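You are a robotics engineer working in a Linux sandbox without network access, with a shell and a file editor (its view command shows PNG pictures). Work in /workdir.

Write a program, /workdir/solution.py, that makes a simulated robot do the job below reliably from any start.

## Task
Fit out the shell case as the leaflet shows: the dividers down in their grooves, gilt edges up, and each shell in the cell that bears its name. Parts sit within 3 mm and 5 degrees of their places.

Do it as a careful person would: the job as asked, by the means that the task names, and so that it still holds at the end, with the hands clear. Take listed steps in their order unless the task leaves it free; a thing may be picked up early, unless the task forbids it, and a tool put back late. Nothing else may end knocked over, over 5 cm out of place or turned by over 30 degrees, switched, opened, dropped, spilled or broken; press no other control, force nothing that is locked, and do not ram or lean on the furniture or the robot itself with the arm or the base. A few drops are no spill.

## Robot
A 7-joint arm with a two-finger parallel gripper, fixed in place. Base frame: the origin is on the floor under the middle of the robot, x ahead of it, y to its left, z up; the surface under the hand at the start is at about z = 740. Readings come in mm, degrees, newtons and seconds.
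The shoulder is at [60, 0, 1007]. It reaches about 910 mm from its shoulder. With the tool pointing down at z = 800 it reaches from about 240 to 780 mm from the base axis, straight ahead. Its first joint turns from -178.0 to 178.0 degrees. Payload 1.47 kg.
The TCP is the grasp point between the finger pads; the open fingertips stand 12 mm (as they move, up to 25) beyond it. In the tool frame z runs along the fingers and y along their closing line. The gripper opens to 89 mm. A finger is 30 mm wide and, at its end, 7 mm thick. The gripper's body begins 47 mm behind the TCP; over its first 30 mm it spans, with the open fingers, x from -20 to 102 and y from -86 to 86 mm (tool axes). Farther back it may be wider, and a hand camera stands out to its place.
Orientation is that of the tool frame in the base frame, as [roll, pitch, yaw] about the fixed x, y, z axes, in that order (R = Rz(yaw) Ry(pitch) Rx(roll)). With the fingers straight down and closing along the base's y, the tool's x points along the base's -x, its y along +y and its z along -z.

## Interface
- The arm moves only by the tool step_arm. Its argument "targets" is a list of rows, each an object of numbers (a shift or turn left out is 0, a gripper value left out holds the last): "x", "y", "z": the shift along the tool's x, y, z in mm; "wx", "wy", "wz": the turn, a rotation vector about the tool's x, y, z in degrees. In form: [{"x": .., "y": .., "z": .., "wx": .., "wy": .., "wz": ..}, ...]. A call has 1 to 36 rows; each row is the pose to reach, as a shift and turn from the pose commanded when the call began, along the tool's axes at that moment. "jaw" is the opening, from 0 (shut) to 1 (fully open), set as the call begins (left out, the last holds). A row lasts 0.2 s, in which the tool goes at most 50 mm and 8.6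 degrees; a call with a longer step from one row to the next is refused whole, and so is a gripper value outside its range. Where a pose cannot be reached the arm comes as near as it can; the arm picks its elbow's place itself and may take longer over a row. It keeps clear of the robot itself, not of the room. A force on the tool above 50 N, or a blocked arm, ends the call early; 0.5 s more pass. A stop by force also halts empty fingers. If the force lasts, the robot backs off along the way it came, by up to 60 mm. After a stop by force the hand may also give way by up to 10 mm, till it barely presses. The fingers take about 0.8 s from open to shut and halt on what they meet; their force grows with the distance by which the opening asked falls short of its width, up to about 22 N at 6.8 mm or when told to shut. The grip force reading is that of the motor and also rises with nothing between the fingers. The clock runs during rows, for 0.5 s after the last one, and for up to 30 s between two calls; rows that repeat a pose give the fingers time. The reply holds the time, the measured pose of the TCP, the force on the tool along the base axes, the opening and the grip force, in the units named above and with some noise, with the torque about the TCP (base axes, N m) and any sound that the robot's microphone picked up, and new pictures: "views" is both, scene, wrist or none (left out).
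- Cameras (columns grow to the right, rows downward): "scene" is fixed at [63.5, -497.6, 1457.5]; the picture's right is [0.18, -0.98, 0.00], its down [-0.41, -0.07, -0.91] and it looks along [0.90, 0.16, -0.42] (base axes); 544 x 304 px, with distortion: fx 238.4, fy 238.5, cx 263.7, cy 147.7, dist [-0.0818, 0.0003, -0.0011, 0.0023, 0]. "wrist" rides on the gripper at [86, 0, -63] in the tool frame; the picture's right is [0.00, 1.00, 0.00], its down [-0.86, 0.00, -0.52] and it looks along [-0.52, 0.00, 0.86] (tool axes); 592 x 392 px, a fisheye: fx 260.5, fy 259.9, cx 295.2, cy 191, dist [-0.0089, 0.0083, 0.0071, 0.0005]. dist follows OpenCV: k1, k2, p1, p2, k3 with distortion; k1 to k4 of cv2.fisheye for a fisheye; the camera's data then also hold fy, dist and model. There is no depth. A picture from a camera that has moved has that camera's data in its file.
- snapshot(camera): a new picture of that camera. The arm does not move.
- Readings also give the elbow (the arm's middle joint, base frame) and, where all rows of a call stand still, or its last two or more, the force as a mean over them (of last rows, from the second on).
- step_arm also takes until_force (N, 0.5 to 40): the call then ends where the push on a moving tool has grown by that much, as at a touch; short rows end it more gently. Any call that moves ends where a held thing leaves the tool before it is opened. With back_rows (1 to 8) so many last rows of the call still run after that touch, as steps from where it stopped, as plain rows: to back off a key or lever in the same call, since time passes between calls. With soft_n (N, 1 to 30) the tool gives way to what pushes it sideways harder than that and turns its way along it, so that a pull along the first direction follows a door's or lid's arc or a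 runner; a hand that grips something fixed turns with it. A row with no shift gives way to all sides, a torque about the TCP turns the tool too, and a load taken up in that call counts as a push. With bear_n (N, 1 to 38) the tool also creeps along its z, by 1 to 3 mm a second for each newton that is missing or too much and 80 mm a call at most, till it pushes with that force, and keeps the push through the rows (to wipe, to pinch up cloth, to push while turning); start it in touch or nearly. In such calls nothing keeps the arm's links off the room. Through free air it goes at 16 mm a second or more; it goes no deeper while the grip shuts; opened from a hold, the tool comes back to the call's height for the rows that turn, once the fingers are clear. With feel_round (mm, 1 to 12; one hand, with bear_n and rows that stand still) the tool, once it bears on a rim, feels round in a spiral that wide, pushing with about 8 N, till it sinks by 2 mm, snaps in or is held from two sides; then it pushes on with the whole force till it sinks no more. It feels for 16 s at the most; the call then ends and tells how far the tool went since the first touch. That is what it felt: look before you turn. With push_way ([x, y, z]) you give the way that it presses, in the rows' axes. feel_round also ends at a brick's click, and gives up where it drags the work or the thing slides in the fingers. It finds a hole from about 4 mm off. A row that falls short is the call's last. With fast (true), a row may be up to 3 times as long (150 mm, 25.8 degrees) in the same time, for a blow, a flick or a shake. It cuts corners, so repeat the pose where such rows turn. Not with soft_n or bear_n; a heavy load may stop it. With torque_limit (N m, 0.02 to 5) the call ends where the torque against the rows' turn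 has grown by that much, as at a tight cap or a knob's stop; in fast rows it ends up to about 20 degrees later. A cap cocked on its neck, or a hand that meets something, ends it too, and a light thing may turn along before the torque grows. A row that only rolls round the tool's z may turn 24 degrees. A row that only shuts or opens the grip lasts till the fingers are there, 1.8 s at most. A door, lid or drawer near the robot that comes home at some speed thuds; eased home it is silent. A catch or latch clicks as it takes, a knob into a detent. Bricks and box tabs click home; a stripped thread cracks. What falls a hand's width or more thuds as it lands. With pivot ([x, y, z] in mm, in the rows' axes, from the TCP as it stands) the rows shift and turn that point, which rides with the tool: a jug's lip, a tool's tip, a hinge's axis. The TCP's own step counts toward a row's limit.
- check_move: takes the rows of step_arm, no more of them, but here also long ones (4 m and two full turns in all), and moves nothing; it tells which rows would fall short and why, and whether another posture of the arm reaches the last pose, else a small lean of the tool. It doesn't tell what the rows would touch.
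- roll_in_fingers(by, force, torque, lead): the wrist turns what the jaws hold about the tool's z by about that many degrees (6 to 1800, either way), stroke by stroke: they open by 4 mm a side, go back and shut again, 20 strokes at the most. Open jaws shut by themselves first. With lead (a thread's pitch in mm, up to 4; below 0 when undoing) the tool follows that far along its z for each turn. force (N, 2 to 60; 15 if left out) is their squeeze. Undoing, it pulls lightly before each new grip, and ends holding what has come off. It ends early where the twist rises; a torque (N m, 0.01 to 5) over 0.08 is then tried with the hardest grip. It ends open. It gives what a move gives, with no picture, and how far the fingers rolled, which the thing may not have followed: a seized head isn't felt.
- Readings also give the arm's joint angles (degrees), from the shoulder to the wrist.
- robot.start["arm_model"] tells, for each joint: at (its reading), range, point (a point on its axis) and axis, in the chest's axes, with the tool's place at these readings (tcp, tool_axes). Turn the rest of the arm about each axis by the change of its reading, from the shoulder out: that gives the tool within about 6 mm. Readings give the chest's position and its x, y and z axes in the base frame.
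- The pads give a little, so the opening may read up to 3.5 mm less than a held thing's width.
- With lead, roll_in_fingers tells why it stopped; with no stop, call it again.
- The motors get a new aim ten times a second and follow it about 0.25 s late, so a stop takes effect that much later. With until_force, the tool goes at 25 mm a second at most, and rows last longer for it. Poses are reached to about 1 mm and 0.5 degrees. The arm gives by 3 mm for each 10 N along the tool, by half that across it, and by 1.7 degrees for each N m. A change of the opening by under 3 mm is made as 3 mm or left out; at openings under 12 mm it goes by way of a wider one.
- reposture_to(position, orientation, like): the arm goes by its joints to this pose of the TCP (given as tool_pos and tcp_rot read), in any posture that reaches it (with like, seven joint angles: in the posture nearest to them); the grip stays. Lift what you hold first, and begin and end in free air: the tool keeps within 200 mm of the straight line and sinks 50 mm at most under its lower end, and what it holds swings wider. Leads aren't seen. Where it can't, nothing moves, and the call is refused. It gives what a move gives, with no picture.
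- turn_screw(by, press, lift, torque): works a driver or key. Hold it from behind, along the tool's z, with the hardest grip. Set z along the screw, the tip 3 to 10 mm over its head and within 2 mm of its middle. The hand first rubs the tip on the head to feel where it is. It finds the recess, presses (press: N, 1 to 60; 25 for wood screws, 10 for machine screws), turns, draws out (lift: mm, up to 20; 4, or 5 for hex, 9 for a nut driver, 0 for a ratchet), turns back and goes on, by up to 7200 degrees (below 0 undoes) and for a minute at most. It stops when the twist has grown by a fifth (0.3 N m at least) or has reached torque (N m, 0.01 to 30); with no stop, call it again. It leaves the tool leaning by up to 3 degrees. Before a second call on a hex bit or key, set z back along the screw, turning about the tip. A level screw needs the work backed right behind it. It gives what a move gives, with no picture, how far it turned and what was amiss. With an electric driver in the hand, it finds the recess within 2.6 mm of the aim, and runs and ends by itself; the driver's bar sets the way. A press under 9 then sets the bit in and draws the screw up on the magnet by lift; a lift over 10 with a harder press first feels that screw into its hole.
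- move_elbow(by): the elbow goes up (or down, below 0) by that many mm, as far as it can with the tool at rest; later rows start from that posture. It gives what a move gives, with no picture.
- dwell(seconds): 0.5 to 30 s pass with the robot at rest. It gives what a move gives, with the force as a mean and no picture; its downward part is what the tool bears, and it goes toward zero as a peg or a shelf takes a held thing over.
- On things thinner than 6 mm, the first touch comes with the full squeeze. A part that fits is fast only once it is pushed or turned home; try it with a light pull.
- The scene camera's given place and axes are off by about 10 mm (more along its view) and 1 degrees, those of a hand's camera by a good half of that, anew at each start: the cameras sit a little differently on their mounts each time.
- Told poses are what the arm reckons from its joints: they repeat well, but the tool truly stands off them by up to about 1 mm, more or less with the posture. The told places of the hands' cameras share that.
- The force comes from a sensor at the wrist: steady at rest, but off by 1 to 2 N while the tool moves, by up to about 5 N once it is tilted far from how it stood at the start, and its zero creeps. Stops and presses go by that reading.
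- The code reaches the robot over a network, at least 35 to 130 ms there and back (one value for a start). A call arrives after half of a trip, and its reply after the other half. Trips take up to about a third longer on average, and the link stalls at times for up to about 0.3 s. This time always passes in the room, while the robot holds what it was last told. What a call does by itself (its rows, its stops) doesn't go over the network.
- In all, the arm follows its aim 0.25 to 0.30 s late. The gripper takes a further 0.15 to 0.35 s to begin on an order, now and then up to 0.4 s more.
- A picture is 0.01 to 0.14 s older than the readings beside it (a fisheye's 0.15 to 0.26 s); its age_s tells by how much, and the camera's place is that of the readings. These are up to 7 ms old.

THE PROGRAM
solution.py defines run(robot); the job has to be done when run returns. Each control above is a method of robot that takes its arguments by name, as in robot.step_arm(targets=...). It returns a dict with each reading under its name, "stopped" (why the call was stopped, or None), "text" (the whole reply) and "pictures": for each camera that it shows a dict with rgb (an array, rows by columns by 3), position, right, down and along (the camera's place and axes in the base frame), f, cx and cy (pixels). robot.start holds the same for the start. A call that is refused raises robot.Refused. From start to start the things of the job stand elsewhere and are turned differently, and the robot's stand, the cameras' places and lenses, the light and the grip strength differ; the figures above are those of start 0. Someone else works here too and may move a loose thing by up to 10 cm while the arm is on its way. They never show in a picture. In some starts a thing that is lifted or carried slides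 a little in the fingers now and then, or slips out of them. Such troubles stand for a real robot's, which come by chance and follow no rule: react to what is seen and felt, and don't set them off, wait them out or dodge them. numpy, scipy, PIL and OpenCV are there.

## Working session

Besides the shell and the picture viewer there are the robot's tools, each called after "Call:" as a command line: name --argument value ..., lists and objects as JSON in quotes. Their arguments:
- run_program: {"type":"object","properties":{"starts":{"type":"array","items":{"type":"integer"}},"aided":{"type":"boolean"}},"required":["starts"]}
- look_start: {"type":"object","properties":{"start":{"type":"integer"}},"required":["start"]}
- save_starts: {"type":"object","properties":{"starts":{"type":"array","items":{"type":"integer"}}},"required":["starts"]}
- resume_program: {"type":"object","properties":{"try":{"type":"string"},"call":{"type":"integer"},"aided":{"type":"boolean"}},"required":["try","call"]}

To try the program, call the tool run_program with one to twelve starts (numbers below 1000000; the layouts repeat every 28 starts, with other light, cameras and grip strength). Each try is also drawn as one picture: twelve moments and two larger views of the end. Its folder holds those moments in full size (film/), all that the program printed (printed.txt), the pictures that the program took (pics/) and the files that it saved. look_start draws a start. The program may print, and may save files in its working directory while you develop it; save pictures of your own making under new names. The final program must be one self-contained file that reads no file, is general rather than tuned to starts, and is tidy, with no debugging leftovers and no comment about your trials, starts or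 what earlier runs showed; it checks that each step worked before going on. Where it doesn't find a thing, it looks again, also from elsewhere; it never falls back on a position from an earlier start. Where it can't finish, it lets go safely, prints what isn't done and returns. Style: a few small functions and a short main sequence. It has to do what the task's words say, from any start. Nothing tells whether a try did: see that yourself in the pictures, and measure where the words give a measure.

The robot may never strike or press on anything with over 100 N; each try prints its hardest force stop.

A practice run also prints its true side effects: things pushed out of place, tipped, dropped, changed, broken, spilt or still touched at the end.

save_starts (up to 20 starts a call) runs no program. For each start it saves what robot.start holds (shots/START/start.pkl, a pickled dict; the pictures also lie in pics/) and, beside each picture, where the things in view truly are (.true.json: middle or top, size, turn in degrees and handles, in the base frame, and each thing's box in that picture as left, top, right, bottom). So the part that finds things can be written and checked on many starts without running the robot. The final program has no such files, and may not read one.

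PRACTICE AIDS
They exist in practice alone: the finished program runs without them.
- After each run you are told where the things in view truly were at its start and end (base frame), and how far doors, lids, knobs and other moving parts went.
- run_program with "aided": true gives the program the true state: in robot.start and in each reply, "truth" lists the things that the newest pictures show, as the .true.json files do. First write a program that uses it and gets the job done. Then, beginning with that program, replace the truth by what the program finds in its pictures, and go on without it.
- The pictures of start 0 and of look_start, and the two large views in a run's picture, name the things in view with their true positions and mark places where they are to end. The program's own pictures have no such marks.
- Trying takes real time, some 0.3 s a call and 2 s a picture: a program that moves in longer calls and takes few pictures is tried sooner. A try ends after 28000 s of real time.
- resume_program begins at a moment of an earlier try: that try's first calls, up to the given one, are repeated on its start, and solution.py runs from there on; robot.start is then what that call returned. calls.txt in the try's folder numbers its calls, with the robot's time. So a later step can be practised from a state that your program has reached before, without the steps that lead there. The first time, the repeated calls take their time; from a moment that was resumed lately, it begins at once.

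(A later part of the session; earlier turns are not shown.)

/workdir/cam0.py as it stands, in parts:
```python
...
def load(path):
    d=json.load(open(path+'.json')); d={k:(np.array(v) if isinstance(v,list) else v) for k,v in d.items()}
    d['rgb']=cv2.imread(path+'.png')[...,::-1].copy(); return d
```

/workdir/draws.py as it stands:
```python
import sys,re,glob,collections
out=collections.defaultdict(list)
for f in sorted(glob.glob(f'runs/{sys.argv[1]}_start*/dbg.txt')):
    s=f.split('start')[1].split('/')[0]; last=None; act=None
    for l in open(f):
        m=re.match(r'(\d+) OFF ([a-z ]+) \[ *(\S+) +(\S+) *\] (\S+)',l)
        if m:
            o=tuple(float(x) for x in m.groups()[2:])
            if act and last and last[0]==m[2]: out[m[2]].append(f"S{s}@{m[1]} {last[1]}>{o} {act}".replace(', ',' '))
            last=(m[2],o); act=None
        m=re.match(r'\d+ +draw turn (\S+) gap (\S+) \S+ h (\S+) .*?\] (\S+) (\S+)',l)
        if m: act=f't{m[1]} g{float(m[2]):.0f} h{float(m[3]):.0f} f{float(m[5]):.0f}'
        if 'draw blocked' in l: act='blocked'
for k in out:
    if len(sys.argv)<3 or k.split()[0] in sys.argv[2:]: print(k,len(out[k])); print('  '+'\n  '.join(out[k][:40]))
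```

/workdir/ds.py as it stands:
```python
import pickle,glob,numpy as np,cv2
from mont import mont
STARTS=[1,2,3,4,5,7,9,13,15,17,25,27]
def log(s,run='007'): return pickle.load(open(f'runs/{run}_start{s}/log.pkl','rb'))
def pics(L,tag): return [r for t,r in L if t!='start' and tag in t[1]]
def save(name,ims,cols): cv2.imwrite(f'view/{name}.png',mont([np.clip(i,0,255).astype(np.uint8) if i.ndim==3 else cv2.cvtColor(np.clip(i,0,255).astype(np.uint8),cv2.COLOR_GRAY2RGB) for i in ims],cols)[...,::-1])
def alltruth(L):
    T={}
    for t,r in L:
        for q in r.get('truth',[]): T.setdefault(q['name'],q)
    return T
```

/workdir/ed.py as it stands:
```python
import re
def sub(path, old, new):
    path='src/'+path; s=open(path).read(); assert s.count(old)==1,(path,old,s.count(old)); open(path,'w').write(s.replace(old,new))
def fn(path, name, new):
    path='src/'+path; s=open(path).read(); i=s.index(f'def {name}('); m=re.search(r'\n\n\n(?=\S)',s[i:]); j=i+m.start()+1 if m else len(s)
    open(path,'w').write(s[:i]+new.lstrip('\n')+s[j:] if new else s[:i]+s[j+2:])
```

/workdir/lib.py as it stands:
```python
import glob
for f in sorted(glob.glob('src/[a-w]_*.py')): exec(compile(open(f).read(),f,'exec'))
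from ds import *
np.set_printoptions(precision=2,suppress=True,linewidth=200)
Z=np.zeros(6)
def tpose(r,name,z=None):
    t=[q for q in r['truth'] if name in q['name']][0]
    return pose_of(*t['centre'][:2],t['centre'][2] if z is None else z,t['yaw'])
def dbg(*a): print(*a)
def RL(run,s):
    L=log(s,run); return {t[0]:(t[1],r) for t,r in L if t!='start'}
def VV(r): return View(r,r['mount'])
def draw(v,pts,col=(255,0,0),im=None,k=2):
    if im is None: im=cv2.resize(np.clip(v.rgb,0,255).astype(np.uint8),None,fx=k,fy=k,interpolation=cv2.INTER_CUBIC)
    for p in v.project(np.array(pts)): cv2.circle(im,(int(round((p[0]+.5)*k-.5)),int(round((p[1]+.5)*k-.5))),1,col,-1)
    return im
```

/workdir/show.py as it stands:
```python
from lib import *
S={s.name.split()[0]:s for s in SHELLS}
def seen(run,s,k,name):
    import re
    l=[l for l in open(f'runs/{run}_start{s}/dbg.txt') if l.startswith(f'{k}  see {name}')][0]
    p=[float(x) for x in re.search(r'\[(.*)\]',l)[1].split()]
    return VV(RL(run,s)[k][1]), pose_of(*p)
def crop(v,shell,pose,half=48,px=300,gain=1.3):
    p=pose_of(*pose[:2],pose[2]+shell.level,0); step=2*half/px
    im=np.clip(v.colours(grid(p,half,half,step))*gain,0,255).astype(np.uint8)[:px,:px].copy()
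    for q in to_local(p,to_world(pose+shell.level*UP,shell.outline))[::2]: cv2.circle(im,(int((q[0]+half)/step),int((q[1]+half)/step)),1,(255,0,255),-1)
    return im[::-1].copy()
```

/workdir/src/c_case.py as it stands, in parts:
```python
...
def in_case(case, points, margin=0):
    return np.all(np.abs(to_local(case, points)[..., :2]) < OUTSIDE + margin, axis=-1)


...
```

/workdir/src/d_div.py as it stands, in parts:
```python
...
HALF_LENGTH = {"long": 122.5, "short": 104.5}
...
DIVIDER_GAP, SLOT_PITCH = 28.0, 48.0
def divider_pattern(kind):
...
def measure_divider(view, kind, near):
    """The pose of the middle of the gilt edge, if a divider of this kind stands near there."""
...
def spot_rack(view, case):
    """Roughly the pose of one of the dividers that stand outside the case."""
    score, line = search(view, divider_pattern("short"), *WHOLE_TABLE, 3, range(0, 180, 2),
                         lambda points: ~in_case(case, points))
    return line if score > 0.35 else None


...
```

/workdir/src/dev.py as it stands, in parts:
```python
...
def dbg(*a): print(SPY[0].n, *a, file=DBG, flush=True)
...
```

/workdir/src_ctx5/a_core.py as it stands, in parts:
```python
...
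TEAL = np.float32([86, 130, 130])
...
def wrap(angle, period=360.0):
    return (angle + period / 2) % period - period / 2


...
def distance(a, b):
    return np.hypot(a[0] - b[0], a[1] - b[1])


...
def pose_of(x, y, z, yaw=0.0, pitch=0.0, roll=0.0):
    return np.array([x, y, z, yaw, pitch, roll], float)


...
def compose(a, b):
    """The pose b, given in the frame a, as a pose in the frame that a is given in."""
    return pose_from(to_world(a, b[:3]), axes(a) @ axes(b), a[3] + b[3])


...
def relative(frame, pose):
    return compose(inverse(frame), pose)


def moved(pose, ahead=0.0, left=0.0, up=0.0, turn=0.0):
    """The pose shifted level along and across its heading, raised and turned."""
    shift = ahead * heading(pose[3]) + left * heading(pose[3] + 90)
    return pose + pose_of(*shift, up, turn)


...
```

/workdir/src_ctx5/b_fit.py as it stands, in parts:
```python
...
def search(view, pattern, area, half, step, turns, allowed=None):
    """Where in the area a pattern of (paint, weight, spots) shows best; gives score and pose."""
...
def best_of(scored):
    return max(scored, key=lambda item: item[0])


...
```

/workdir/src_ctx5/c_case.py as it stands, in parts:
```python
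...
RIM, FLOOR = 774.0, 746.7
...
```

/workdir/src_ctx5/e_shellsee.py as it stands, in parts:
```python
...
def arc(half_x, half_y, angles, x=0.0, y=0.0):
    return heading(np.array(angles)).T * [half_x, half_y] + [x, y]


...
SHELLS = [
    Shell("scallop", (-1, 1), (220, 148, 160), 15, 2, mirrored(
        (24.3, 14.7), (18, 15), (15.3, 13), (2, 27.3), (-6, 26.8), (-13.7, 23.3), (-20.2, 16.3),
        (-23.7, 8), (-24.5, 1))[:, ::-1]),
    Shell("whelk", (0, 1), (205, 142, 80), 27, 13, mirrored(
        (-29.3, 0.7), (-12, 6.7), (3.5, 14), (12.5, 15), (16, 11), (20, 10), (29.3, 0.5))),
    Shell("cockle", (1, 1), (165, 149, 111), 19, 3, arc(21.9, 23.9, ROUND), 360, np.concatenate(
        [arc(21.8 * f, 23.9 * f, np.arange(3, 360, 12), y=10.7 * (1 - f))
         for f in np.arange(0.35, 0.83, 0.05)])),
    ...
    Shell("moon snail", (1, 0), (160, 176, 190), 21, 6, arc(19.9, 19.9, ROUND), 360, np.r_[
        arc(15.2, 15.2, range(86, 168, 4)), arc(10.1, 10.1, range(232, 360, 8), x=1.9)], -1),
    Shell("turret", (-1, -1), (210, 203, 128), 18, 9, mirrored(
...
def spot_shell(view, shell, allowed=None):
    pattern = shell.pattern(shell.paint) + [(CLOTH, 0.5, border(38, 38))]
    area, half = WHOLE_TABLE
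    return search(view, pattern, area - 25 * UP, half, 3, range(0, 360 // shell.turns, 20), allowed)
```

View /workdir/view/a.png

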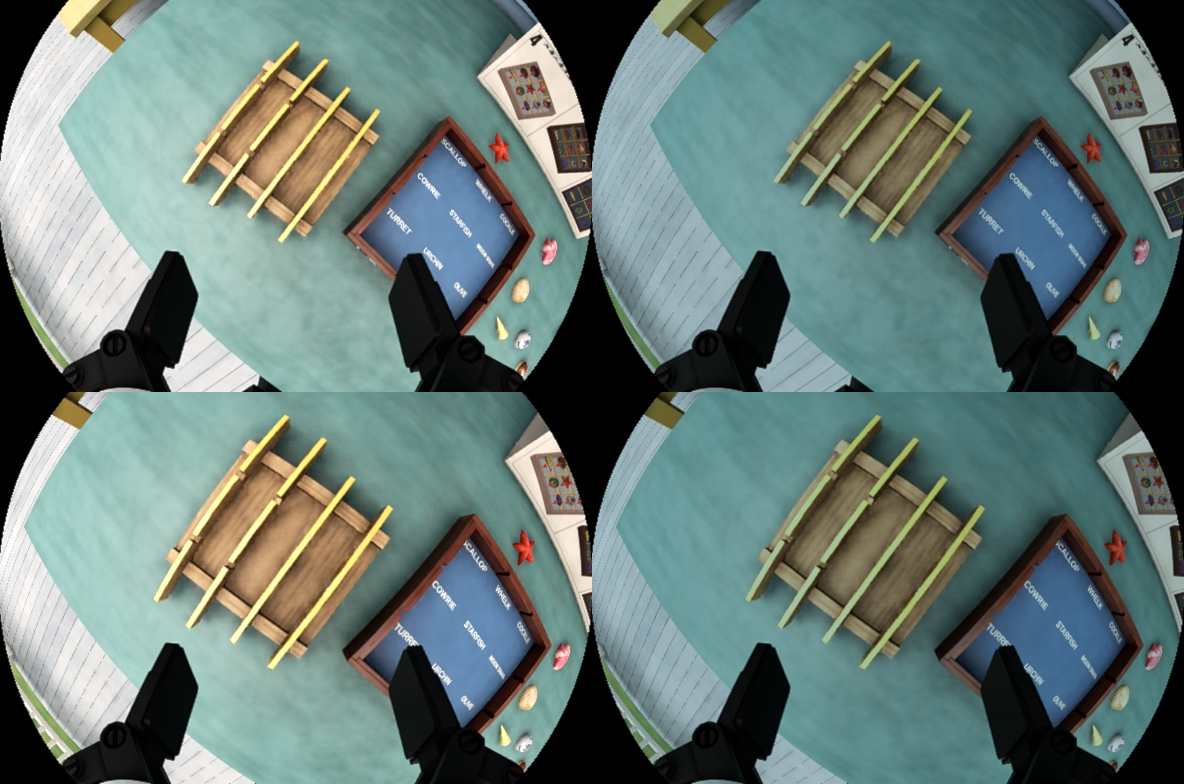

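```bash
cd /workdir && python - <<'E'
from ed import *
fn('a_core.py','balanced','''
def balanced(rgb):
    """The picture with its exposure and colour cast evened out on the teal table.

    Values that the camera has clipped stay as bright as they are.
    """
    red, green, blue = rgb.transpose(2, 0, 1)
    table = (green > 40) & (green > 1.2 * red) & (np.abs(blue - green) < 0.14 * green)
    if table.sum() < 2000:
        return rgb
    return rgb * np.maximum(TEAL / np.median(rgb[table], axis=0), np.minimum((rgb - 150) / 100, 1))
''')
E
cat > t2.py <<'E'
from lib import *
import pickle
R=RL('027',118); ST=pickle.load(open(f'runs/027_start118/states.pkl','rb'))
for k in (40,44,48):
    r=R[k][1]; v=VV(r)
    line=spot_rack(v,np.array(ST[k]['case'])); print(line)
    line = search(v, divider_pattern("short"), line, (30, 24), 2, range(-8, 9))[1]
    for slot in range(-3,4):
        for kind in HALF_LENGTH:
            p=measure_divider(v,kind,moved(line,left=SLOT_PITCH*slot))
            if p is not None: print(' ',kind,p[[0,1,3]]); break
print([(q['name'],q['centre'],q['yaw']) for q in r['truth'] if 'divider' in q['name']])
# survey scores
for s in (114,116,119,120,121,122,123,124,126,128,129):
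    R=RL('027',s); ST=pickle.load(open(f'runs/027_start{s}/states.pkl','rb'))
    ks=[k for k,(st,r) in R.items() if 'survey' in st][:6]; vs=[VV(R[k][1]) for k in ks]; case=np.array(ST[ks[0]]['case'])
    T={}
    for k in ks:
        for q in R[k][1]['truth']: T[q['name']]=q['centre']
    out=[]
    for sh in SHELLS:
        t=[c for n,c in T.items() if sh.name.split()[0] in n][0]
        good=best_of(spot_shell(v,sh,lambda p:np.hypot(p[...,0]-t[0],p[...,1]-t[1])<25) for v in vs)[0]
        bad=best_of(spot_shell(v,sh,lambda p:(np.hypot(p[...,0]-t[0],p[...,1]-t[1])>35)&~in_case(case,p)) for v in vs)
        who=min(T,key=lambda n:distance(T[n],bad[1])); 
        out.append(f"{sh.name[:4]} {good:.2f}/{bad[0]:.2f}"+(f"({who.split()[-2][:4] if distance(T[who],bad[1])<30 else '-'})" if bad[0]>good-0.15 else ''))
    print(s,' '.join(out))
E
python t2.py
```

```text
[523. 404. 774.   8.   0.   0.]
  short [523.07 403.38   8.02]
  short [516.42 450.94   7.99]
  long [509.67 498.36   7.98]
  long [503.01 545.97   7.95]
[526. 404. 774.   8.   0.   0.]
  short [523.42 403.07   7.91]
  short [516.83 450.79   7.85]
  long [510.18 498.31   7.92]
[523. 404. 774.   8.   0.   0.]
  short [522.76 403.45   7.97]
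  long [509.25 498.39   7.96]
  long [502.95 545.96   7.98]
[('long divider', [503.0, 546.0, 760.0], 8.0), ('long divider', [510.0, 498.0, 760.0], 8.0), ('short divider', [516.0, 451.0, 760.0], 8.0), ('short divider', [523.0, 403.0, 760.0], 8.0), ('divider block', [513.0, 474.0, 747.0], 8.0)]
114 scal 1.16/0.52 whel 0.84/0.54 cock 1.13/0.91 cowr 0.81/0.65 star 1.07/0.50 moon 1.22/0.83 turr 1.05/0.89 urch 1.16/0.68 oliv 0.86/0.50
116 scal 1.04/0.51 whel 1.06/0.55 cock 1.26/0.73 cowr 0.89/0.59 star 1.15/0.51 moon 1.23/0.75 turr 1.10/0.74 urch 1.15/0.61 oliv 0.99/0.50
119 scal 1.06/0.52 whel 1.05/0.55 cock 1.24/0.83 cowr 0.93/0.61 star 1.15/0.51 moon 1.14/0.80 turr 1.17/0.76 urch 1.14/0.69 oliv 1.03/0.50
120 scal 1.03/0.54 whel 1.02/0.63 cock 1.32/0.73 cowr 0.94/0.70 star 1.12/0.51 moon 1.05/0.64 turr 1.20/0.80 urch 1.16/0.66 oliv 1.14/0.50
121 scal 1.19/0.54 whel 1.06/0.56 cock 1.36/0.77 cowr 1.04/0.63 star 1.11/0.52 moon 1.15/0.82 turr 1.27/0.78 urch 1.15/0.58 oliv 1.01/0.50
122 scal 1.08/0.52 whel 0.98/0.54 cock 1.20/0.78 cowr 0.91/0.62 star 1.19/0.51 moon 1.19/0.76 turr 1.13/0.82 urch 1.20/0.67 oliv 0.92/0.50
123 scal 1.00/0.53 whel 1.07/0.53 cock 1.32/0.79 cowr 0.89/0.64 star 1.08/0.50 moon 1.18/0.84 turr 1.11/0.73 urch 1.16/0.72 oliv 0.81/0.50
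124 scal 1.07/0.50 whel 1.16/0.54 cock 1.23/0.78 cowr 0.92/0.73 star 0.92/0.51 moon 1.18/0.81 turr 1.04/0.79 urch 1.14/0.67 oliv 1.09/0.50
126 scal 1.15/0.51 whel 1.14/0.62 cock 1.26/0.77 cowr 0.95/0.60 star 1.11/0.51 moon 1.12/0.65 turr 1.22/0.81 urch 1.18/0.58 oliv 1.11/0.50
128 scal 1.07/0.51 whel 0.85/0.56 cock 1.25/0.78 cowr 0.69/0.66(-) star 1.02/0.49 moon 1.18/0.87 turr 1.21/0.74 urch 1.12/0.64 oliv 1.07/0.49
129 scal 0.82/0.51 whel 1.23/0.70 cock 1.27/0.79 cowr 1.02/0.69 star 1.10/0.51 moon 1.12/0.71 turr 1.09/0.80 urch 1.14/0.67 oliv 0.69/0.50
```

```bash
cd /workdir && grep -v "lower\|unload" runs/027_start114/dbg.txt | sed -n 1,60p | cut -c1-170; echo; grep -h "cowrie" runs/027_start12[13]/dbg.txt | grep -v " see " | cut -c1-150; python draws.py 027 cowrie | cut -c1-100
```

```text
60 held [-0.4 -0.8  0.   0.7 -0.   0. ] 5.9
76 pressed -1.3
76 seated [ 0.2 -0.3  0.   0.1 -0.   0. ]
99 held [-0.  -0.8  0.   0.7 -0.  -0. ] 5.9
115 pressed -1.3
115 seated [ 0.4  0.4  0.  -0.2 -0.   0. ]
138 TILT short divider [576.0, 372.0, 834.0] 40.0 13
142 held [-0.2 -0.7  0.   0.7 -0.  -0. ] 5.9
168 TROUBLE the divider does not go into its groove
204 held [-0.4 -0.8 -0.   0.7 -0.   0. ] 5.9
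220 pressed -0.9
220 seated [-0.5  0.6  0.  -0.1 -0.   0. ]
247 held [ 0.6 -0.6  0.   0.6 -0.  -0. ] 5.9
273 pressed -1.2
273 seated [-0.6 -0.2  0.   0.3 -0.   0. ]
290 ROUND
294  see turret 0.45 0.79 [ 482.9 -271.2  740.   571.5]
294  restage turret
306   took turret turn 144.0 pitch 0 w 17.4 open 55.0 gap 26.5 ground -0.6 [0.0, 0.3, 0.7]
317  see turret 0.45 0.78 [ 452.6 -191.5  740.   914.2]
324   took turret turn 180.0 pitch 0 w 17.4 open 30.4 gap 25.7 ground -0.5 [-0.7, 0.5, -0.1]
329 TILT small whelk shell [570.0, 129.0, 874.0] 12.0 15
340   laid drop 0.0 met 1.5 [-0.7, 0.5, 0.5] 25.7
348  see turret 0.25 0.78 [692.8 230.1 746.7 189.6]
348 OFF turret [-0.9  0.5] -1.2
355  see cowrie 0.46 1.0 [350.6 101.3 740.  403.7]
364   took cowrie turn 180.0 pitch 0 w 30.4 open 40.6 gap 31.6 ground 0.2 [-0.5, 0.6, -0.2]
369 TILT small cowrie shell [565.0, 126.0, 869.0] -166.0 15
383   laid drop 0.0 met 3.1 [-0.1, 0.7, 0.5] 31.6
395  see cowrie 0.31 0.94 [703.1 159.4 746.7 190.6]
395 OFF cowrie [1.9 3.1] -0.4
399   draw turn 180 gap 24.4 30.4 h 10.7 [-0.4  0.1 -0.5] 24.3 1
408  see cowrie 0.29 0.96 [703.1 163.8 746.7 191.4]
408 OFF cowrie [ 1.1 -0.7] 0.4
415  see urchin 0.64 1.0 [ 377.  -205.5  740.   248. ]
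422   took urchin turn 90.0 pitch 0 w 41.6 open 51.8 gap 40.8 ground -0.3 [-0.3, 0.8, -0.1]
428   laid drop 0.0 met 1.1 [-0.3, 0.7, 0.2] 40.8
436  see urchin 0.49 0.92 [611.1 216.6 746.7 551.3]
436 OFF urchin [0.5 0. ] 0.2
443  see scallop 0.5 0.94 [311.1   6.9 740.  235.3]
452   took scallop turn 90.0 pitch 0 w 54.4 open 64.5 gap 54.8 ground -0.3 [-1.5, 0.7, 3.5]
458   laid drop 19.7 met -0.1 [-0.3, 0.8, 0.0] 54.8
465  see scallop 0.4 0.91 [717.4  92.4 746.7 552.1]
465 OFF scallop [-0.1  2.8] 1.1
469   draw turn 126 gap 37.9 52.9 h 8.2 [0.2 0.1 0.3] 37.5 0
479  see scallop 0.4 0.91 [716.6  95.6 746.7 909.9]
479 OFF scallop [ 0.  -0.5] -1.1
486  see olive 0.46 0.99 [421.5 161.2 740.  124.6]
493   took olive turn 180.0 pitch 0 w 21.8 open 32.0 gap 20.5 ground -0.4 [-0.2, 0.7, -0.1]
499   laid drop 0.0 met 0.7 [0.0, 0.7, 0.1] 20.5
507  see olive 0.41 1.0 [532.4 202.5 746.7 551.8]
507 OFF olive [-0.8 -0. ] 0.7
514  see starfish 0.68 0.94 [ 701.5 -136.8  740.   157.8]
521   took starfish turn 270.0 pitch 0 w 49.7 open 59.7 gap 50.0 ground -0.8 [0.1, 0.1, 1.8]
527   laid drop 19.7 met -0.1 [-0.4, 0.8, -0.3] 50.0
534  see starfish 0.43 0.89 [628.5 147.5 746.7 554.5]
534 OFF starfish [-1.4  2.1] 3.6
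538   draw turn 90 gap 40.7 49.7 h 4.9 [0.3 0.3 0.3] 41.3 0
549  see starfish 0.41 0.91 [627.1 148.3 746.7 911.9]
549 OFF starfish [-0.1  1.1] 0.9

260   took cowrie turn 180.0 pitch 0 w 30.4 open 40.6 gap 31.7 ground -0.2 [0.0, 0.5, 0.7]
273 OFF cowrie [0.2 3.3] 2.6
286 OFF cowrie [3.3 1.3] -3.6
299 OFF cowrie [-0.5 -0.4] 7.2
311 OFF cowrie [-0.1 -1. ] 6.5
323 OFF cowrie [ 0.1 -0.2] 5.4
335 OFF cowrie [0.4 0.2] 13.2
342 TROUBLE the cowrie does not stay in its place
382   took cowrie turn 0.0 pitch 0 w 30.4 open 40.6 gap 31.7 ground -0.2 [-0.1, -0.1, 1.2]
395 OFF cowrie [0.2 3.5] 2.7
408 OFF cowrie [0.5 1.8] -7.3
421 OFF cowrie [1.7 2.4] -4.7
434 OFF cowrie [-2.9 -7.2] -6.3
449 OFF cowrie [-0.3 -1.8] -4.3
464 OFF cowrie [ 1.  -2.5] -5.2
471 TROUBLE the cowrie does not stay in its place
721 OFF cowrie [ 1.2 -0.5] -5.6
733 OFF cowrie [ 0.9 -1.8] -8.9
745 OFF cowrie [ 0.9 -1.3] -8.8
758 OFF cowrie [ 1.1 -1. ] -8.8
771 OFF cowrie [ 1.6 -1. ] -7.0
783 OFF cowrie [ 1.5 -0.4] -9.9
795 OFF cowrie [-0.4 -2.1] -16.7
803 TROUBLE the cowrie does not stay in its place
809 OFF cowrie [-0.  -1.5] -14.3
822 OFF cowrie [ 0.4 -1.8] -11.8
835 OFF cowrie [ 0.7 -1. ] -10.2
847 OFF cowrie [-0.3 -0.8] -5.6
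859 OFF cowrie [-0.6 -0.1] -10.4
871 OFF cowrie [ 0.2 -1.3] -9.2
883 OFF cowrie [ 0.6 -1.7] -8.6
890 TROUBLE the cowrie does not stay in its place
271   took cowrie turn 0.0 pitch 0 w 30.4 open 40.6 gap 31.6 ground -0.2 [-0.3, -0.5, 0.6]
284 OFF cowrie [0.9 3. ] 0.4
297 OFF cowrie [0.1 0.7] -3.6
310 OFF cowrie [-0.1  0.2] -5.2
323 OFF cowrie [-4.4  8.2] 25.4
336 OFF cowrie [-1.4 -0.1] 13.7
348 OFF cowrie [-1.7  2.5] 13.1
356 TROUBLE the cowrie does not stay in its place
362 OFF cowrie [-0.   1.4] -3.2
375 OFF cowrie [ 0.1 -0.2] -1.0
653 OFF cowrie [-0.   0.3] -0.2
cowrie 46
  S114@408 (1.9 3.1 -0.4)>(1.1 -0.7 0.4) t180 g24 h11 f1
  S116@456 (-0.5 3.6 1.3)>(2.8 0.4 -6.2) t0 g24 h11 f1
  S116@468 (2.8 0.4 -6.2)>(1.6 -1.3 -10.2) t-180 g23 h12 f0
  S116@480 (1.6 -1.3 -10.2)>(2.1 -1.5 -9.4) t-180 g19 h16 f0
  S116@492 (2.1 -1.5 -9.4)>(1.9 -1.1 -8.9) t-180 g19 h16 f0
  S116@504 (1.9 -1.1 -8.9)>(-0.0 -0.4 -5.9) t-180 g20 h15 f0
  S119@280 (-0.4 2.5 -0.6)>(-0.4 0.4 0.7) t0 g24 h11 f1
  S120@335 (0.2 3.0 0.5)>(0.3 0.8 -1.0) t0 g24 h11 f1
  S121@286 (0.2 3.3 2.6)>(3.3 1.3 -3.6) t0 g24 h11 f1
  S121@299 (3.3 1.3 -3.6)>(-0.5 -0.4 7.2) t-180 g24 h11 f1
  S121@311 (-0.5 -0.4 7.2)>(-0.1 -1.0 6.5) t-180 g22 h13 f0
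  S121@323 (-0.1 -1.0 6.5)>(0.1 -0.2 5.4) t-180 g20 h16 f0
  S121@335 (0.1 -0.2 5.4)>(0.4 0.2 13.2) t-180 g22 h13 f0
  S121@395 (0.4 0.2 13.2)>(0.2 3.5 2.7) t0 g22 h12 f0
  S121@408 (0.2 3.5 2.7)>(0.5 1.8 -7.3) t0 g24 h11 f1
  S121@421 (0.5 1.8 -7.3)>(1.7 2.4 -4.7) t0 g24 h11 f1
  S121@434 (1.7 2.4 -4.7)>(-2.9 -7.2 -6.3) t-180 g24 h10 f1
  S121@449 (-2.9 -7.2 -6.3)>(-0.3 -1.8 -4.3) t-180 g8 h19 f0
  S121@464 (-0.3 -1.8 -4.3)>(1.0 -2.5 -5.2) t-180 g19 h16 f0
  S121@733 (1.2 -0.5 -5.6)>(0.9 -1.8 -8.9) t0 g22 h13 f0
  S121@745 (0.9 -1.8 -8.9)>(0.9 -1.3 -8.8) t0 g18 h16 f0
  S121@758 (0.9 -1.3 -8.8)>(1.1 -1.0 -8.8) t0 g19 h16 f0
  S121@771 (1.1 -1.0 -8.8)>(1.6 -1.0 -7.0) t-180 g20 h16 f0
  S121@783 (1.6 -1.0 -7.0)>(1.5 -0.4 -9.9) t-180 g20 h14 f0
  S121@795 (1.5 -0.4 -9.9)>(-0.4 -2.1 -16.7) t-180 g21 h13 f0
  S121@809 (-0.4 -2.1 -16.7)>(-0.0 -1.5 -14.3) t0 g17 h16 f0
  S121@822 (-0.0 -1.5 -14.3)>(0.4 -1.8 -11.8) t0 g18 h17 f0
  S121@835 (0.4 -1.8 -11.8)>(0.7 -1.0 -10.2) t0 g18 h16 f0
  S121@847 (0.7 -1.0 -10.2)>(-0.3 -0.8 -5.6) t0 g20 h15 f0
  S121@859 (-0.3 -0.8 -5.6)>(-0.6 -0.1 -10.4) t-180 g21 h14 f0
  S121@871 (-0.6 -0.1 -10.4)>(0.2 -1.3 -9.2) t180 g22 h14 f0
  S121@883 (0.2 -1.3 -9.2)>(0.6 -1.7 -8.6) t-180 g19 h16 f0
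  S123@297 (0.9 3.0 0.4)>(0.1 0.7 -3.6) t0 g24 h11 f1
  S123@310 (0.1 0.7 -3.6)>(-0.1 0.2 -5.2) t0 g24 h11 f1
  S123@323 (-0.1 0.2 -5.2)>(-4.4 8.2 25.4) t-180 g23 h12 f1
  S123@336 (-4.4 8.2 25.4)>(-1.4 -0.1 13.7) t180 g21 h16 f0
  S123@348 (-1.4 -0.1 13.7)>(-1.7 2.5 13.1) t-180 g21 h14 f0
  S123@362 (-1.7 2.5 13.1)>(-0.0 1.4 -3.2) t0 g24 h10 f1
  S123@375 (-0.0 1.4 -3.2)>(0.1 -0.2 -1.0) t0 g24 h11 f1
  S124@385 (1.2 2.9 -4.3)>(0.6 0.4 0.1) t0 g24 h12 f1
```

```bash
cd /workdir && python draws.py 027 whelk cockle moon turret urchin olive | cut -c1-100; python draws.py 027 scallop starfish | cut -c1-100 | awk 'NR<=70'
```

```text
turret 1
  S116@623 (-2.4 -0.7 0.8)>(-0.4 -0.1 0.5) t0 g21 h-1 f1
cockle 1
  S116@816 (-0.8 2.3 -1.2)>(0.3 1.1 0.0) t-108 g41 h4 f1
olive 1
  S119@506 (-6.0 0.6 0.2)>(0.6 -0.1 -0.4) t0 g23 h-1 f1
scallop 7
  S114@479 (-0.1 2.8 1.1)>(0.0 -0.5 -1.1) t126 g38 h8 f0
  S123@415 (-1.1 0.5 3.7)>(0.6 -0.6 -1.5) t126 g42 h6 f0
  S126@310 (-1.3 3.7 3.0)>(2.0 -1.9 1.4) t54 g36 h12 f0
  S126@323 (2.0 -1.9 1.4)>(1.9 -1.7 0.1) t54 g36 h13 f0
  S126@338 (1.9 -1.7 0.1)>(1.9 -2.2 0.0) t54 g36 h11 f0
  S126@352 (1.9 -2.2 0.0)>(0.7 -0.4 0.7) t-108 g38 h10 f0
  S128@408 (-0.3 1.0 3.4)>(0.2 -0.8 -1.1) t126 g42 h6 f0
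starfish 8
  S114@549 (-1.4 2.1 3.6)>(-0.1 1.1 0.9) t90 g41 h5 f0
  S116@700 (-2.4 0.3 -0.7)>(1.0 -0.4 0.7) t90 g39 h6 f0
  S119@426 (-1.1 2.1 0.0)>(-0.5 0.9 0.6) t54 g35 h8 f0
  S123@480 (0.0 6.5 5.1)>(0.6 4.2 2.3) t90 g43 h5 f0
  S123@493 (0.6 4.2 2.3)>(0.5 2.4 -0.2) t90 g43 h5 f0
  S123@507 (0.5 2.4 -0.2)>(0.1 -0.1 -0.4) t108 g37 h8 f0
  S126@573 (-1.7 3.3 -1.1)>(-1.0 1.2 -0.4) t54 g35 h8 f0
  S129@564 (-1.9 1.6 -0.6)>(-0.5 0.0 0.2) t90 g41 h5 f0
```

```bash
cd /workdir && cat > offs.py <<'E'
from show import *
import re,sys,glob,collections
out=collections.defaultdict(list)
for d in sorted(glob.glob(f'runs/{sys.argv[1]}_start*')):
    s=int(d.split('start')[1]); R=RL(sys.argv[1],s); first=False
    for l in open(d+'/dbg.txt'):
        if ' laid ' in l: first=True
        m=re.match(r'(\d+) OFF ([a-z ]+) \[ *(\S+) +(\S+) *\] (\S+)',l)
        if not m: continue
        k=int(m[1]); sh=S[m[2].split()[0]]; r=R[k][1]
        try: t=[q for q in r['truth'] if sh.name.split()[0] in q['name']][0]; c=tpose(r,'shell case',RIM)
        except IndexError: continue
        mid=(sh.outline.min(0)+sh.outline.max(0))/2
        o=relative(compose(c,pose_of(sh.cell[0],sh.cell[1]-4,0)),pose_of(*t['centre'],t['yaw']))
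        if t['tilt']<5: out[sh.name].append((s,k,first,*[float(x) for x in m.groups()[2:]],o[0],o[1],wrap(o[3])))
        first=False
for n,v in out.items():
    A=np.array(v,float); E=A[:,3:6]-A[:,6:9]; E[:,2]=wrap(E[:,2]); ok=np.hypot(A[:,3],A[:,4])<10; F=ok&(A[:,2]>0)
    print(f'{n:10s}',ok.sum(),'meas-true mean',np.mean(E[ok],0),'sd',np.std(E[ok],0),'max',abs(E[ok]).max(0),'| after lay',F.sum(),'mean',A[F,6:].mean(0),'sd',A[F,6:].std(0))
    if len(sys.argv)>2 and sys.argv[2] in n: print(A[F].round(1))
E
python offs.py 027 cowrie
```

```text
turret     23 meas-true mean [ -7.43 -15.76   7.53] sd [38.42 72.42 34.38] max [187.64 355.44 168.8 ] | after lay 12 mean [ 14.9   29.68 -14.17] sd [51.83 98.37 46.99]
cowrie     63 meas-true mean [-0.23 -0.09  0.41] sd [0.59 0.55 1.13] max [1.55 1.6  7.4 ] | after lay 11 mean [ 0.78  2.92 -0.18] sd [0.65 1.39 1.53]
[[114.  395.    1.    1.9   3.1  -0.4   1.6   2.8  -0. ]
 [114.  867.    1.    1.2  -0.6   0.7  -0.1  -1.   -0. ]
 [116.  442.    1.   -0.5   3.6   1.3  -0.    3.2  -0. ]
 [119.  267.    1.   -0.4   2.5  -0.6   0.    3.    0. ]
 [120.  320.    1.    0.2   3.    0.5   1.    3.    0. ]
 [121.  273.    1.    0.2   3.3   2.6   0.4   4.2   2. ]
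 [121.  395.    1.    0.2   3.5   2.7   1.5   4.7   2. ]
 [123.  284.    1.    0.9   3.    0.4   1.    2.4   0. ]
 [124.  372.    1.    1.2   2.9  -4.3   0.6   3.7  -4. ]
 [126.  380.    1.    0.5   3.4  -1.5   1.8   3.5  -1. ]
 [129.  453.    1.    0.7   2.8   0.4   0.9   2.8  -1. ]]
urchin     20 meas-true mean [-0.32  0.19 -0.12] sd [0.56 0.41 0.44] max [1.4  0.93 0.9 ] | after lay 10 mean [0.31 0.59 0.2 ] sd [0.56 0.77 0.4 ]
scallop    27 meas-true mean [0.04 0.35 0.05] sd [0.73 0.59 0.47] max [1.57 1.6  1.  ] | after lay 10 mean [-0.62  0.73  2.2 ] sd [0.61 1.18 1.25]
olive      24 meas-true mean [-0.52  0.21  0.37] sd [0.54 0.6  0.55] max [1.4  1.24 1.4 ] | after lay 11 mean [-0.45 -0.33 -0.  ] sd [1.59 0.64 0.95]
starfish   27 meas-true mean [-0.32 -0.13  0.04] sd [0.5  0.37 0.52] max [1.1  0.92 1.  ] | after lay 9 mean [-0.89  2.34  0.89] sd [0.92 1.75 2.23]
moon snail 22 meas-true mean [-0.11  0.33 -1.38] sd [0.53 0.5  0.51] max [0.91 1.1  2.5 ] | after lay 11 mean [-0.29 -0.26  0.82] sd [0.56 1.02 0.72]
cockle     24 meas-true mean [-0.44  0.2  -1.33] sd [0.55 0.36 0.47] max [1.64 0.68 2.3 ] | after lay 13 mean [0.22 0.31 0.31] sd [0.65 1.11 0.82]
whelk      21 meas-true mean [-0.5  -0.1   0.37] sd [0.49 0.47 0.38] max [1.35 0.81 1.3 ] | after lay 10 mean [0.25 1.4  0.2 ] sd [0.5  0.45 0.4 ]
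```

```bash
cd /workdir && python - <<'E'
from ed import *
sub('e_shellsee.py','np.arange(3, 360, 12), y','np.arange(1.7, 360, 12), y')
sub('e_shellsee.py','range(86, 168, 4)), arc(10.1, 10.1, range(232, 360, 8)','range(85, 167, 4)), arc(10.1, 10.1, range(230, 358, 8)')
E
for s in 114 121 123 126 129; do echo == $s; grep "held\|lower\|seated" runs/027_start$s/dbg.txt | sed 's/, /,/g' | cut -c1-90 | head -34; done
```

```text
== 114
60 held [-0.4 -0.8  0.   0.7 -0.   0. ] 5.9
64   lower (0,0) -0.0 [-0.1,0.5,0.4] [-0.08,-0.05,-0.05]
76 seated [ 0.2 -0.3  0.   0.1 -0.   0. ]
99 held [-0.  -0.8  0.   0.7 -0.  -0. ] 5.9
103   lower (0,0) 0.4 [-0.8,0.1,0.8] [-0.01,-0.11,-0.01]
115 seated [ 0.4  0.4  0.  -0.2 -0.   0. ]
142 held [-0.2 -0.7  0.   0.7 -0.  -0. ] 5.9
145   lower (0,0) 27.9 [-1.0,0.9,0.0] [-0.12,-0.11,-0.08]
147   lower (0,0) 27.8 [-0.9,0.6,-0.4] [-0.07,-0.09,-0.08]
149   lower (0.7,0) 28.2 [-0.2,1.1,-0.2] [-0.11,0.0,-0.03]
151   lower (-0.7,0) 28.0 [-0.6,0.8,-0.1] [-0.08,-0.04,-0.04]
153   lower (0,0.6) 28.3 [-0.7,0.6,-0.3] [-0.1,-0.1,-0.08]
155   lower (0,-0.6) 28.2 [-0.8,0.7,-0.2] [-0.1,-0.06,-0.06]
157   lower (1.5,0) 28.6 [-0.6,1.1,0.6] [-0.06,-0.05,-0.05]
159   lower (-1.5,0) 27.9 [-0.5,1.0,0.2] [-0.07,0.0,0.01]
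162   lower (0,1.3) 8.8 [-0.4,0.3,-0.3] [-0.08,-0.08,-0.06]
164   lower (0,-1.3) 9.1 [-2.8,0.4,-0.3] [-0.11,0.01,-0.06]
166   lower (2.5,0) 10.4 [-1.9,-1.1,-0.4] [-0.11,-0.02,-0.08]
168   lower (-2.5,0) 11.5 [-0.7,3.0,-1.7] [0.07,-0.02,-0.04]
204 held [-0.4 -0.8 -0.   0.7 -0.   0. ] 5.9
208   lower (0,0) 0.6 [-0.4,0.5,0.3] [-0.04,-0.01,-0.02]
220 seated [-0.5  0.6  0.  -0.1 -0.   0. ]
247 held [ 0.6 -0.6  0.   0.6 -0.  -0. ] 5.9
250   lower (0,0) 27.5 [-0.6,0.5,-0.6] [-0.05,-0.06,-0.06]
252   lower (0,0) 27.3 [-0.3,0.8,-0.6] [-0.08,-0.04,-0.06]
254   lower (0.7,0) 27.4 [-0.4,0.3,-0.3] [-0.03,-0.03,-0.06]
256   lower (-0.7,0) 25.7 [-0.6,0.7,-1.2] [-0.04,-0.03,-0.07]
259   lower (0,0.6) 0.5 [-0.5,0.7,0.5] [-0.03,-0.06,-0.07]
273 seated [-0.6 -0.2  0.   0.3 -0.   0. ]
== 121
60 held [ 0.   0.5 -0.  -0.1 -0.   0. ] 5.9
64   lower (0,0) 0.7 [-0.4,0.0,0.0] [0.03,-0.1,-0.07]
78 seated [ 0.1 -0.1  0.   0.2 -0.   0. ]
101 held [ 0.3  0.6  0.  -0.2 -0.   0. ] 5.9
105   lower (0,0) 2.2 [-0.6,0.4,0.9] [-0.16,-0.1,-0.04]
117 seated [ 0.3  0.3  0.   0.  -0.   0. ]
138 held [ 0.6  0.4 -0.  -0.2 -0.  -0. ] 5.9
142   lower (0,0) 0.5 [-0.2,0.6,0.5] [-0.1,-0.05,-0.06]
158 seated [ 0.   0.   0.  -0.1 -0.   0. ]
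181 held [-0.7  0.4  0.  -0.1 -0.   0. ] 5.9
184   lower (0,0) 26.2 [-0.6,0.7,-0.1] [-0.07,-0.03,-0.03]
186   lower (0,0) 26.8 [-0.3,1.1,0.1] [-0.13,-0.05,-0.07]
188   lower (0.7,0) 27.0 [-0.9,1.0,0.9] [-0.15,-0.08,-0.07]
191   lower (-0.7,0) 0.3 [-0.4,1.2,1.0] [-0.13,-0.07,-0.06]
203 seated [ 0.1 -0.1  0.  -0.  -0.   0. ]
== 123
63 held [ 0.2  0.3 -0.  -0.2 -0.   0. ] 6.0
66   lower (0,0) 26.2 [-0.3,-0.3,0.0] [0.02,-0.03,-0.01]
68   lower (0,0) 26.0 [-0.2,-0.1,-0.3] [0.01,-0.02,-0.01]
71   lower (0.7,0) -0.2 [-0.1,-0.1,-0.2] [-0.01,-0.03,-0.01]
83 seated [-0.5  0.4  0.  -0.  -0.   0. ]
111 held [ 0.4  0.2  0.  -0.2 -0.   0. ] 6.0
114   lower (0,0) 29.2 [-0.2,-0.3,-0.2] [0.03,-0.01,-0.03]
117   lower (0,0) 2.8 [-0.1,0.0,0.4] [-0.04,0.0,-0.02]
129 seated [-0.2  0.5  0.   0.1 -0.   0. ]
153 held [-0.3  0.4 -0.  -0.3 -0.   0. ] 6.0
156   lower (0,0) 26.2 [0.1,-0.5,-0.4] [0.06,0.0,0.01]
159   lower (0,0) 0.2 [0.3,-0.1,0.1] [0.07,0.02,-0.03]
171 seated [ 0.2  0.   0.   0.2 -0.   0. ]
194 held [ 0.2  0.4 -0.  -0.2 -0.  -0. ] 6.0
197   lower (0,0) 25.4 [-0.1,-0.8,0.1] [0.11,-0.02,0.04]
200   lower (0,0) -0.0 [0.3,-0.8,1.3] [0.09,0.1,0.04]
212 seated [-0.7  0.3  0.  -0.  -0.   0. ]
== 126
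64 held [ 0.   0.4 -0.   0.1 -0.   0. ] 6.0
68   lower (0,0) -0.1 [0.2,0.2,-0.4] [-0.02,0.03,-0.01]
80 seated [-0.3  0.4  0.   0.  -0.   0. ]
109 held [ 0.1  0.4 -0.   0.1 -0.   0. ] 6.0
112   lower (0,0) 26.1 [-0.1,0.1,-0.1] [0.0,0.0,0.0]
114   lower (0,0) 26.0 [-0.1,-0.2,-0.2] [0.07,0.01,0.01]
116   lower (0.7,0) 25.8 [0.3,-0.1,-0.2] [0.04,0.06,0.0]
118   lower (-0.7,0) 26.1 [0.1,0.3,-0.2] [0.01,0.03,0.01]
121   lower (0,0.6) -0.2 [0.0,0.1,-0.8] [0.03,0.01,-0.01]
135 seated [-0.5 -0.   0.  -0.1 -0.   0. ]
162 held [-0.4  0.3  0.   0.  -0.   0. ] 6.0
166   lower (0,0) -0.1 [-0.3,0.5,-0.2] [-0.09,-0.08,-0.02]
178 seated [ 0.   0.5  0.  -0.  -0.   0. ]
205 held [-0.3  0.3  0.   0.  -0.   0. ] 6.0
209   lower (0,0) 0.0 [0.3,-0.5,0.7] [0.08,0.0,-0.03]
223 seated [-0.2  0.1  0.   0.2 -0.   0. ]
== 129
64 held [ 1.   0.9 -0.  -0.5 -0.  -0. ] 5.9
67   lower (0,0) 29.7 [0.0,-0.1,0.8] [0.07,0.11,0.11]
69   lower (0,0) 29.5 [0.1,0.1,-0.1] [0.01,0.06,0.03]
71   lower (0.7,0) 29.3 [0.0,-0.4,0.6] [-0.05,0.02,0.01]
74   lower (-0.7,0) 4.1 [0.2,0.3,0.3] [-0.07,0.04,0.05]
76   lower (0,0.6) 4.3 [0.2,0.1,0.4] [-0.06,0.04,0.03]
78   lower (0,-0.6) 4.1 [-0.3,0.1,0.2] [-0.04,0.03,0.06]
80   lower (1.5,0) 5.7 [0.1,-1.6,-0.1] [-0.07,0.05,0.06]
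82   lower (-1.5,0) 4.4 [-0.9,2.4,1.1] [-0.04,0.05,0.02]
84   lower (0,1.3) 4.3 [0.4,0.7,0.6] [-0.03,0.03,0.01]
86   lower (0,-1.3) 4.2 [-2.5,-0.7,1.5] [-0.09,0.07,0.02]
88   lower (2.5,0) 5.1 [0.2,-2.1,-0.3] [-0.07,0.01,-0.01]
90   lower (-2.5,0) 4.7 [-0.2,2.1,-0.3] [0.03,0.05,-0.02]
129 held [ 1.1  0.8  0.  -0.4 -0.   0. ] 5.9
133   lower (0,0) 2.9 [0.0,-0.1,0.3] [0.07,0.03,0.0]
147 seated [-0.4 -0.3  0.   0.1 -0.   0. ]
176 held [ 0.4  0.8 -0.  -0.5 -0.  -0. ] 5.9
180   lower (0,0) 0.5 [0.0,-0.1,0.4] [0.04,0.05,-0.01]
192 seated [-0.   0.2  0.   0.2 -0.   0. ]
218 held [-0.4  1.   0.  -0.6 -0.  -0. ] 5.9
221   lower (0,0) 28.3 [-0.3,-0.5,0.4] [0.06,-0.03,0.01]
223   lower (0,0) 27.7 [-0.3,-0.4,0.2] [0.04,-0.04,0.0]
225   lower (0.7,0) 28.6 [-0.4,-0.4,1.3] [0.03,-0.14,0.01]
227   lower (-0.7,0) 27.2 [-0.2,-0.8,-0.1] [0.07,0.02,0.0]
229   lower (0,0.6) 28.3 [-0.3,-0.3,-0.1] [0.04,-0.05,0.01]
231   lower (0,-0.6) 27.8 [-0.8,-0.2,0.5] [0.04,-0.02,-0.04]
233   lower (1.5,0) 28.0 [-0.2,-0.7,0.5] [0.08,-0.04,0.01]
236   lower (-1.5,0) 6.6 [1.2,0.1,0.6] [0.07,0.1,-0.05]
238   lower (0,1.3) 7.6 [-0.4,-1.3,-0.4] [0.03,0.0,-0.02]
240   lower (0,-1.3) 9.0 [-1.2,0.1,-0.6] [0.07,0.01,-0.04]
242   lower (2.5,0) 8.9 [-3.7,-0.9,1.0] [0.02,-0.06,-0.03]
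244   lower (-2.5,0) 8.6 [3.0,-0.2,0.0] [0.05,-0.05,0.01]
275 held [-0.3  0.9 -0.  -0.5 -0.   0. ] 5.9
278   lower (0,0) 25.1 [0.0,-0.6,-0.3] [0.04,0.01,-0.02]
```

```bash
cd /workdir && cat > slides.py <<'E'
import re,sys,glob
for run in sys.argv[1:]:
  for f in sorted(glob.glob(f'runs/{run}_start*/dbg.txt')):
    s=f.split('/')[1]; out=[]; took=None
    for l in open(f):
        m=re.match(r'(\d+) +took ([a-z ]+) turn \S+ pitch (\S+) .* gap (\S+) ground (\S+)',l)
        if m: took=(m[2][:4],float(m[4]),float(m[5]),m[3])
        m=re.match(r'(\d+) +laid drop (\S+) met (\S+) \[.*\] (\S+)',l)
        if m and took:
            d=float(m[4])-took[1]; out.append(f"{took[0]}:{float(m[3])-took[2]:.1f}"+(f"(g{d:.1f})" if abs(d)>0.25 else '')); took=None
        if 'LOST' in l and not re.search('draw_shell|come_free',l): out.append('LOST['+(took[0] if took else 'div')+' '+l.split()[0]+' '+l.split()[3].split('>')[-1]+' z'+str(round(float(re.search(r'\[(.*?)\]',l)[1].split()[2])))+']'); took=None
    print(s,' '.join(out))
E
python slides.py 018 027
```

```text
018_start0 
018_start1 
018_start10 
018_start11 
018_start12 
018_start2 
018_start3 
018_start5 
018_start6 
018_start8 
027_start114 turr:2.0 cowr:2.9 urch:1.4 scal:0.2 oliv:1.1 star:0.7 moon:2.0 cock:-0.5 turr:28.6 turr:27.9
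027_start116 scal:8.0 LOST[scal 411 travel z813] cowr:1.2 LOST[div 513 travel z847] turr:1.8(g-0.7) whel:1.5 star:0.4 urch:21.8 urch:22.3 cock:-0.9(g-0.4) moon:7.6(g-1.9) moon:6.3(g-1.2) oliv:1.6 scal:8.1 scal:9.0(g-0.3) urch:22.0 urch:22.4 moon:1.6 LOST[scal 1400 travel z812] urch:22.5 urch:24.5
027_start118 
027_start119 turr:1.5 cowr:1.4 scal:0.4 urch:1.3 star:0.1 whel:1.8 oliv:2.1 moon:1.7 cock:-0.7
027_start120 turr:1.0 cowr:1.7 scal:0.2 urch:1.7 star:0.0 oliv:1.8 whel:1.3 LOST[moon 496 take_shell z812] moon:1.9 cock:-0.3
027_start121 turr:1.8 cowr:1.5 cowr:1.6 scal:0.1 urch:2.5 star:0.2 whel:1.5 oliv:2.0 moon:1.6 cock:-0.4
027_start122 scal:0.0 turr:1.2 LOST[cowr 310 travel z814] whel:1.5 urch:2.3 star:0.3 cock:-0.5 oliv:1.9 moon:1.0
027_start123 turr:1.4 cowr:1.6 scal:-0.1 urch:2.1 star:0.4(g-0.4) whel:1.6 oliv:1.2 moon:2.2 cock:-0.2(g-0.4)
027_start124 LOST[div 247 travel z843] turr:1.3 cowr:3.2 scal:-0.1 urch:1.9 LOST[star 458 take_shell z784] LOST[star 472 take_shell z776] whel:1.1 oliv:1.9 moon:1.9 cock:-0.7 LOST[star 647 take_shell z781] LOST[star 661 take_shell z783]
027_start126 turr:1.3 scal:0.2 cowr:1.9 urch:1.9 whel:1.3 star:0.5(g-0.5) oliv:2.3 cock:-0.8 moon:1.1
027_start128 turr:1.9 LOST[cowr 300 lay_in_cell z815] scal:0.9 urch:2.1 star:0.4 whel:2.1 oliv:1.7 moon:1.3 cock:-0.9
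027_start129 scal:0.8 turr:1.9 cowr:1.5 whel:1.4 urch:1.5 star:1.2 cock:-0.7 oliv:0.9 moon:1.9
```

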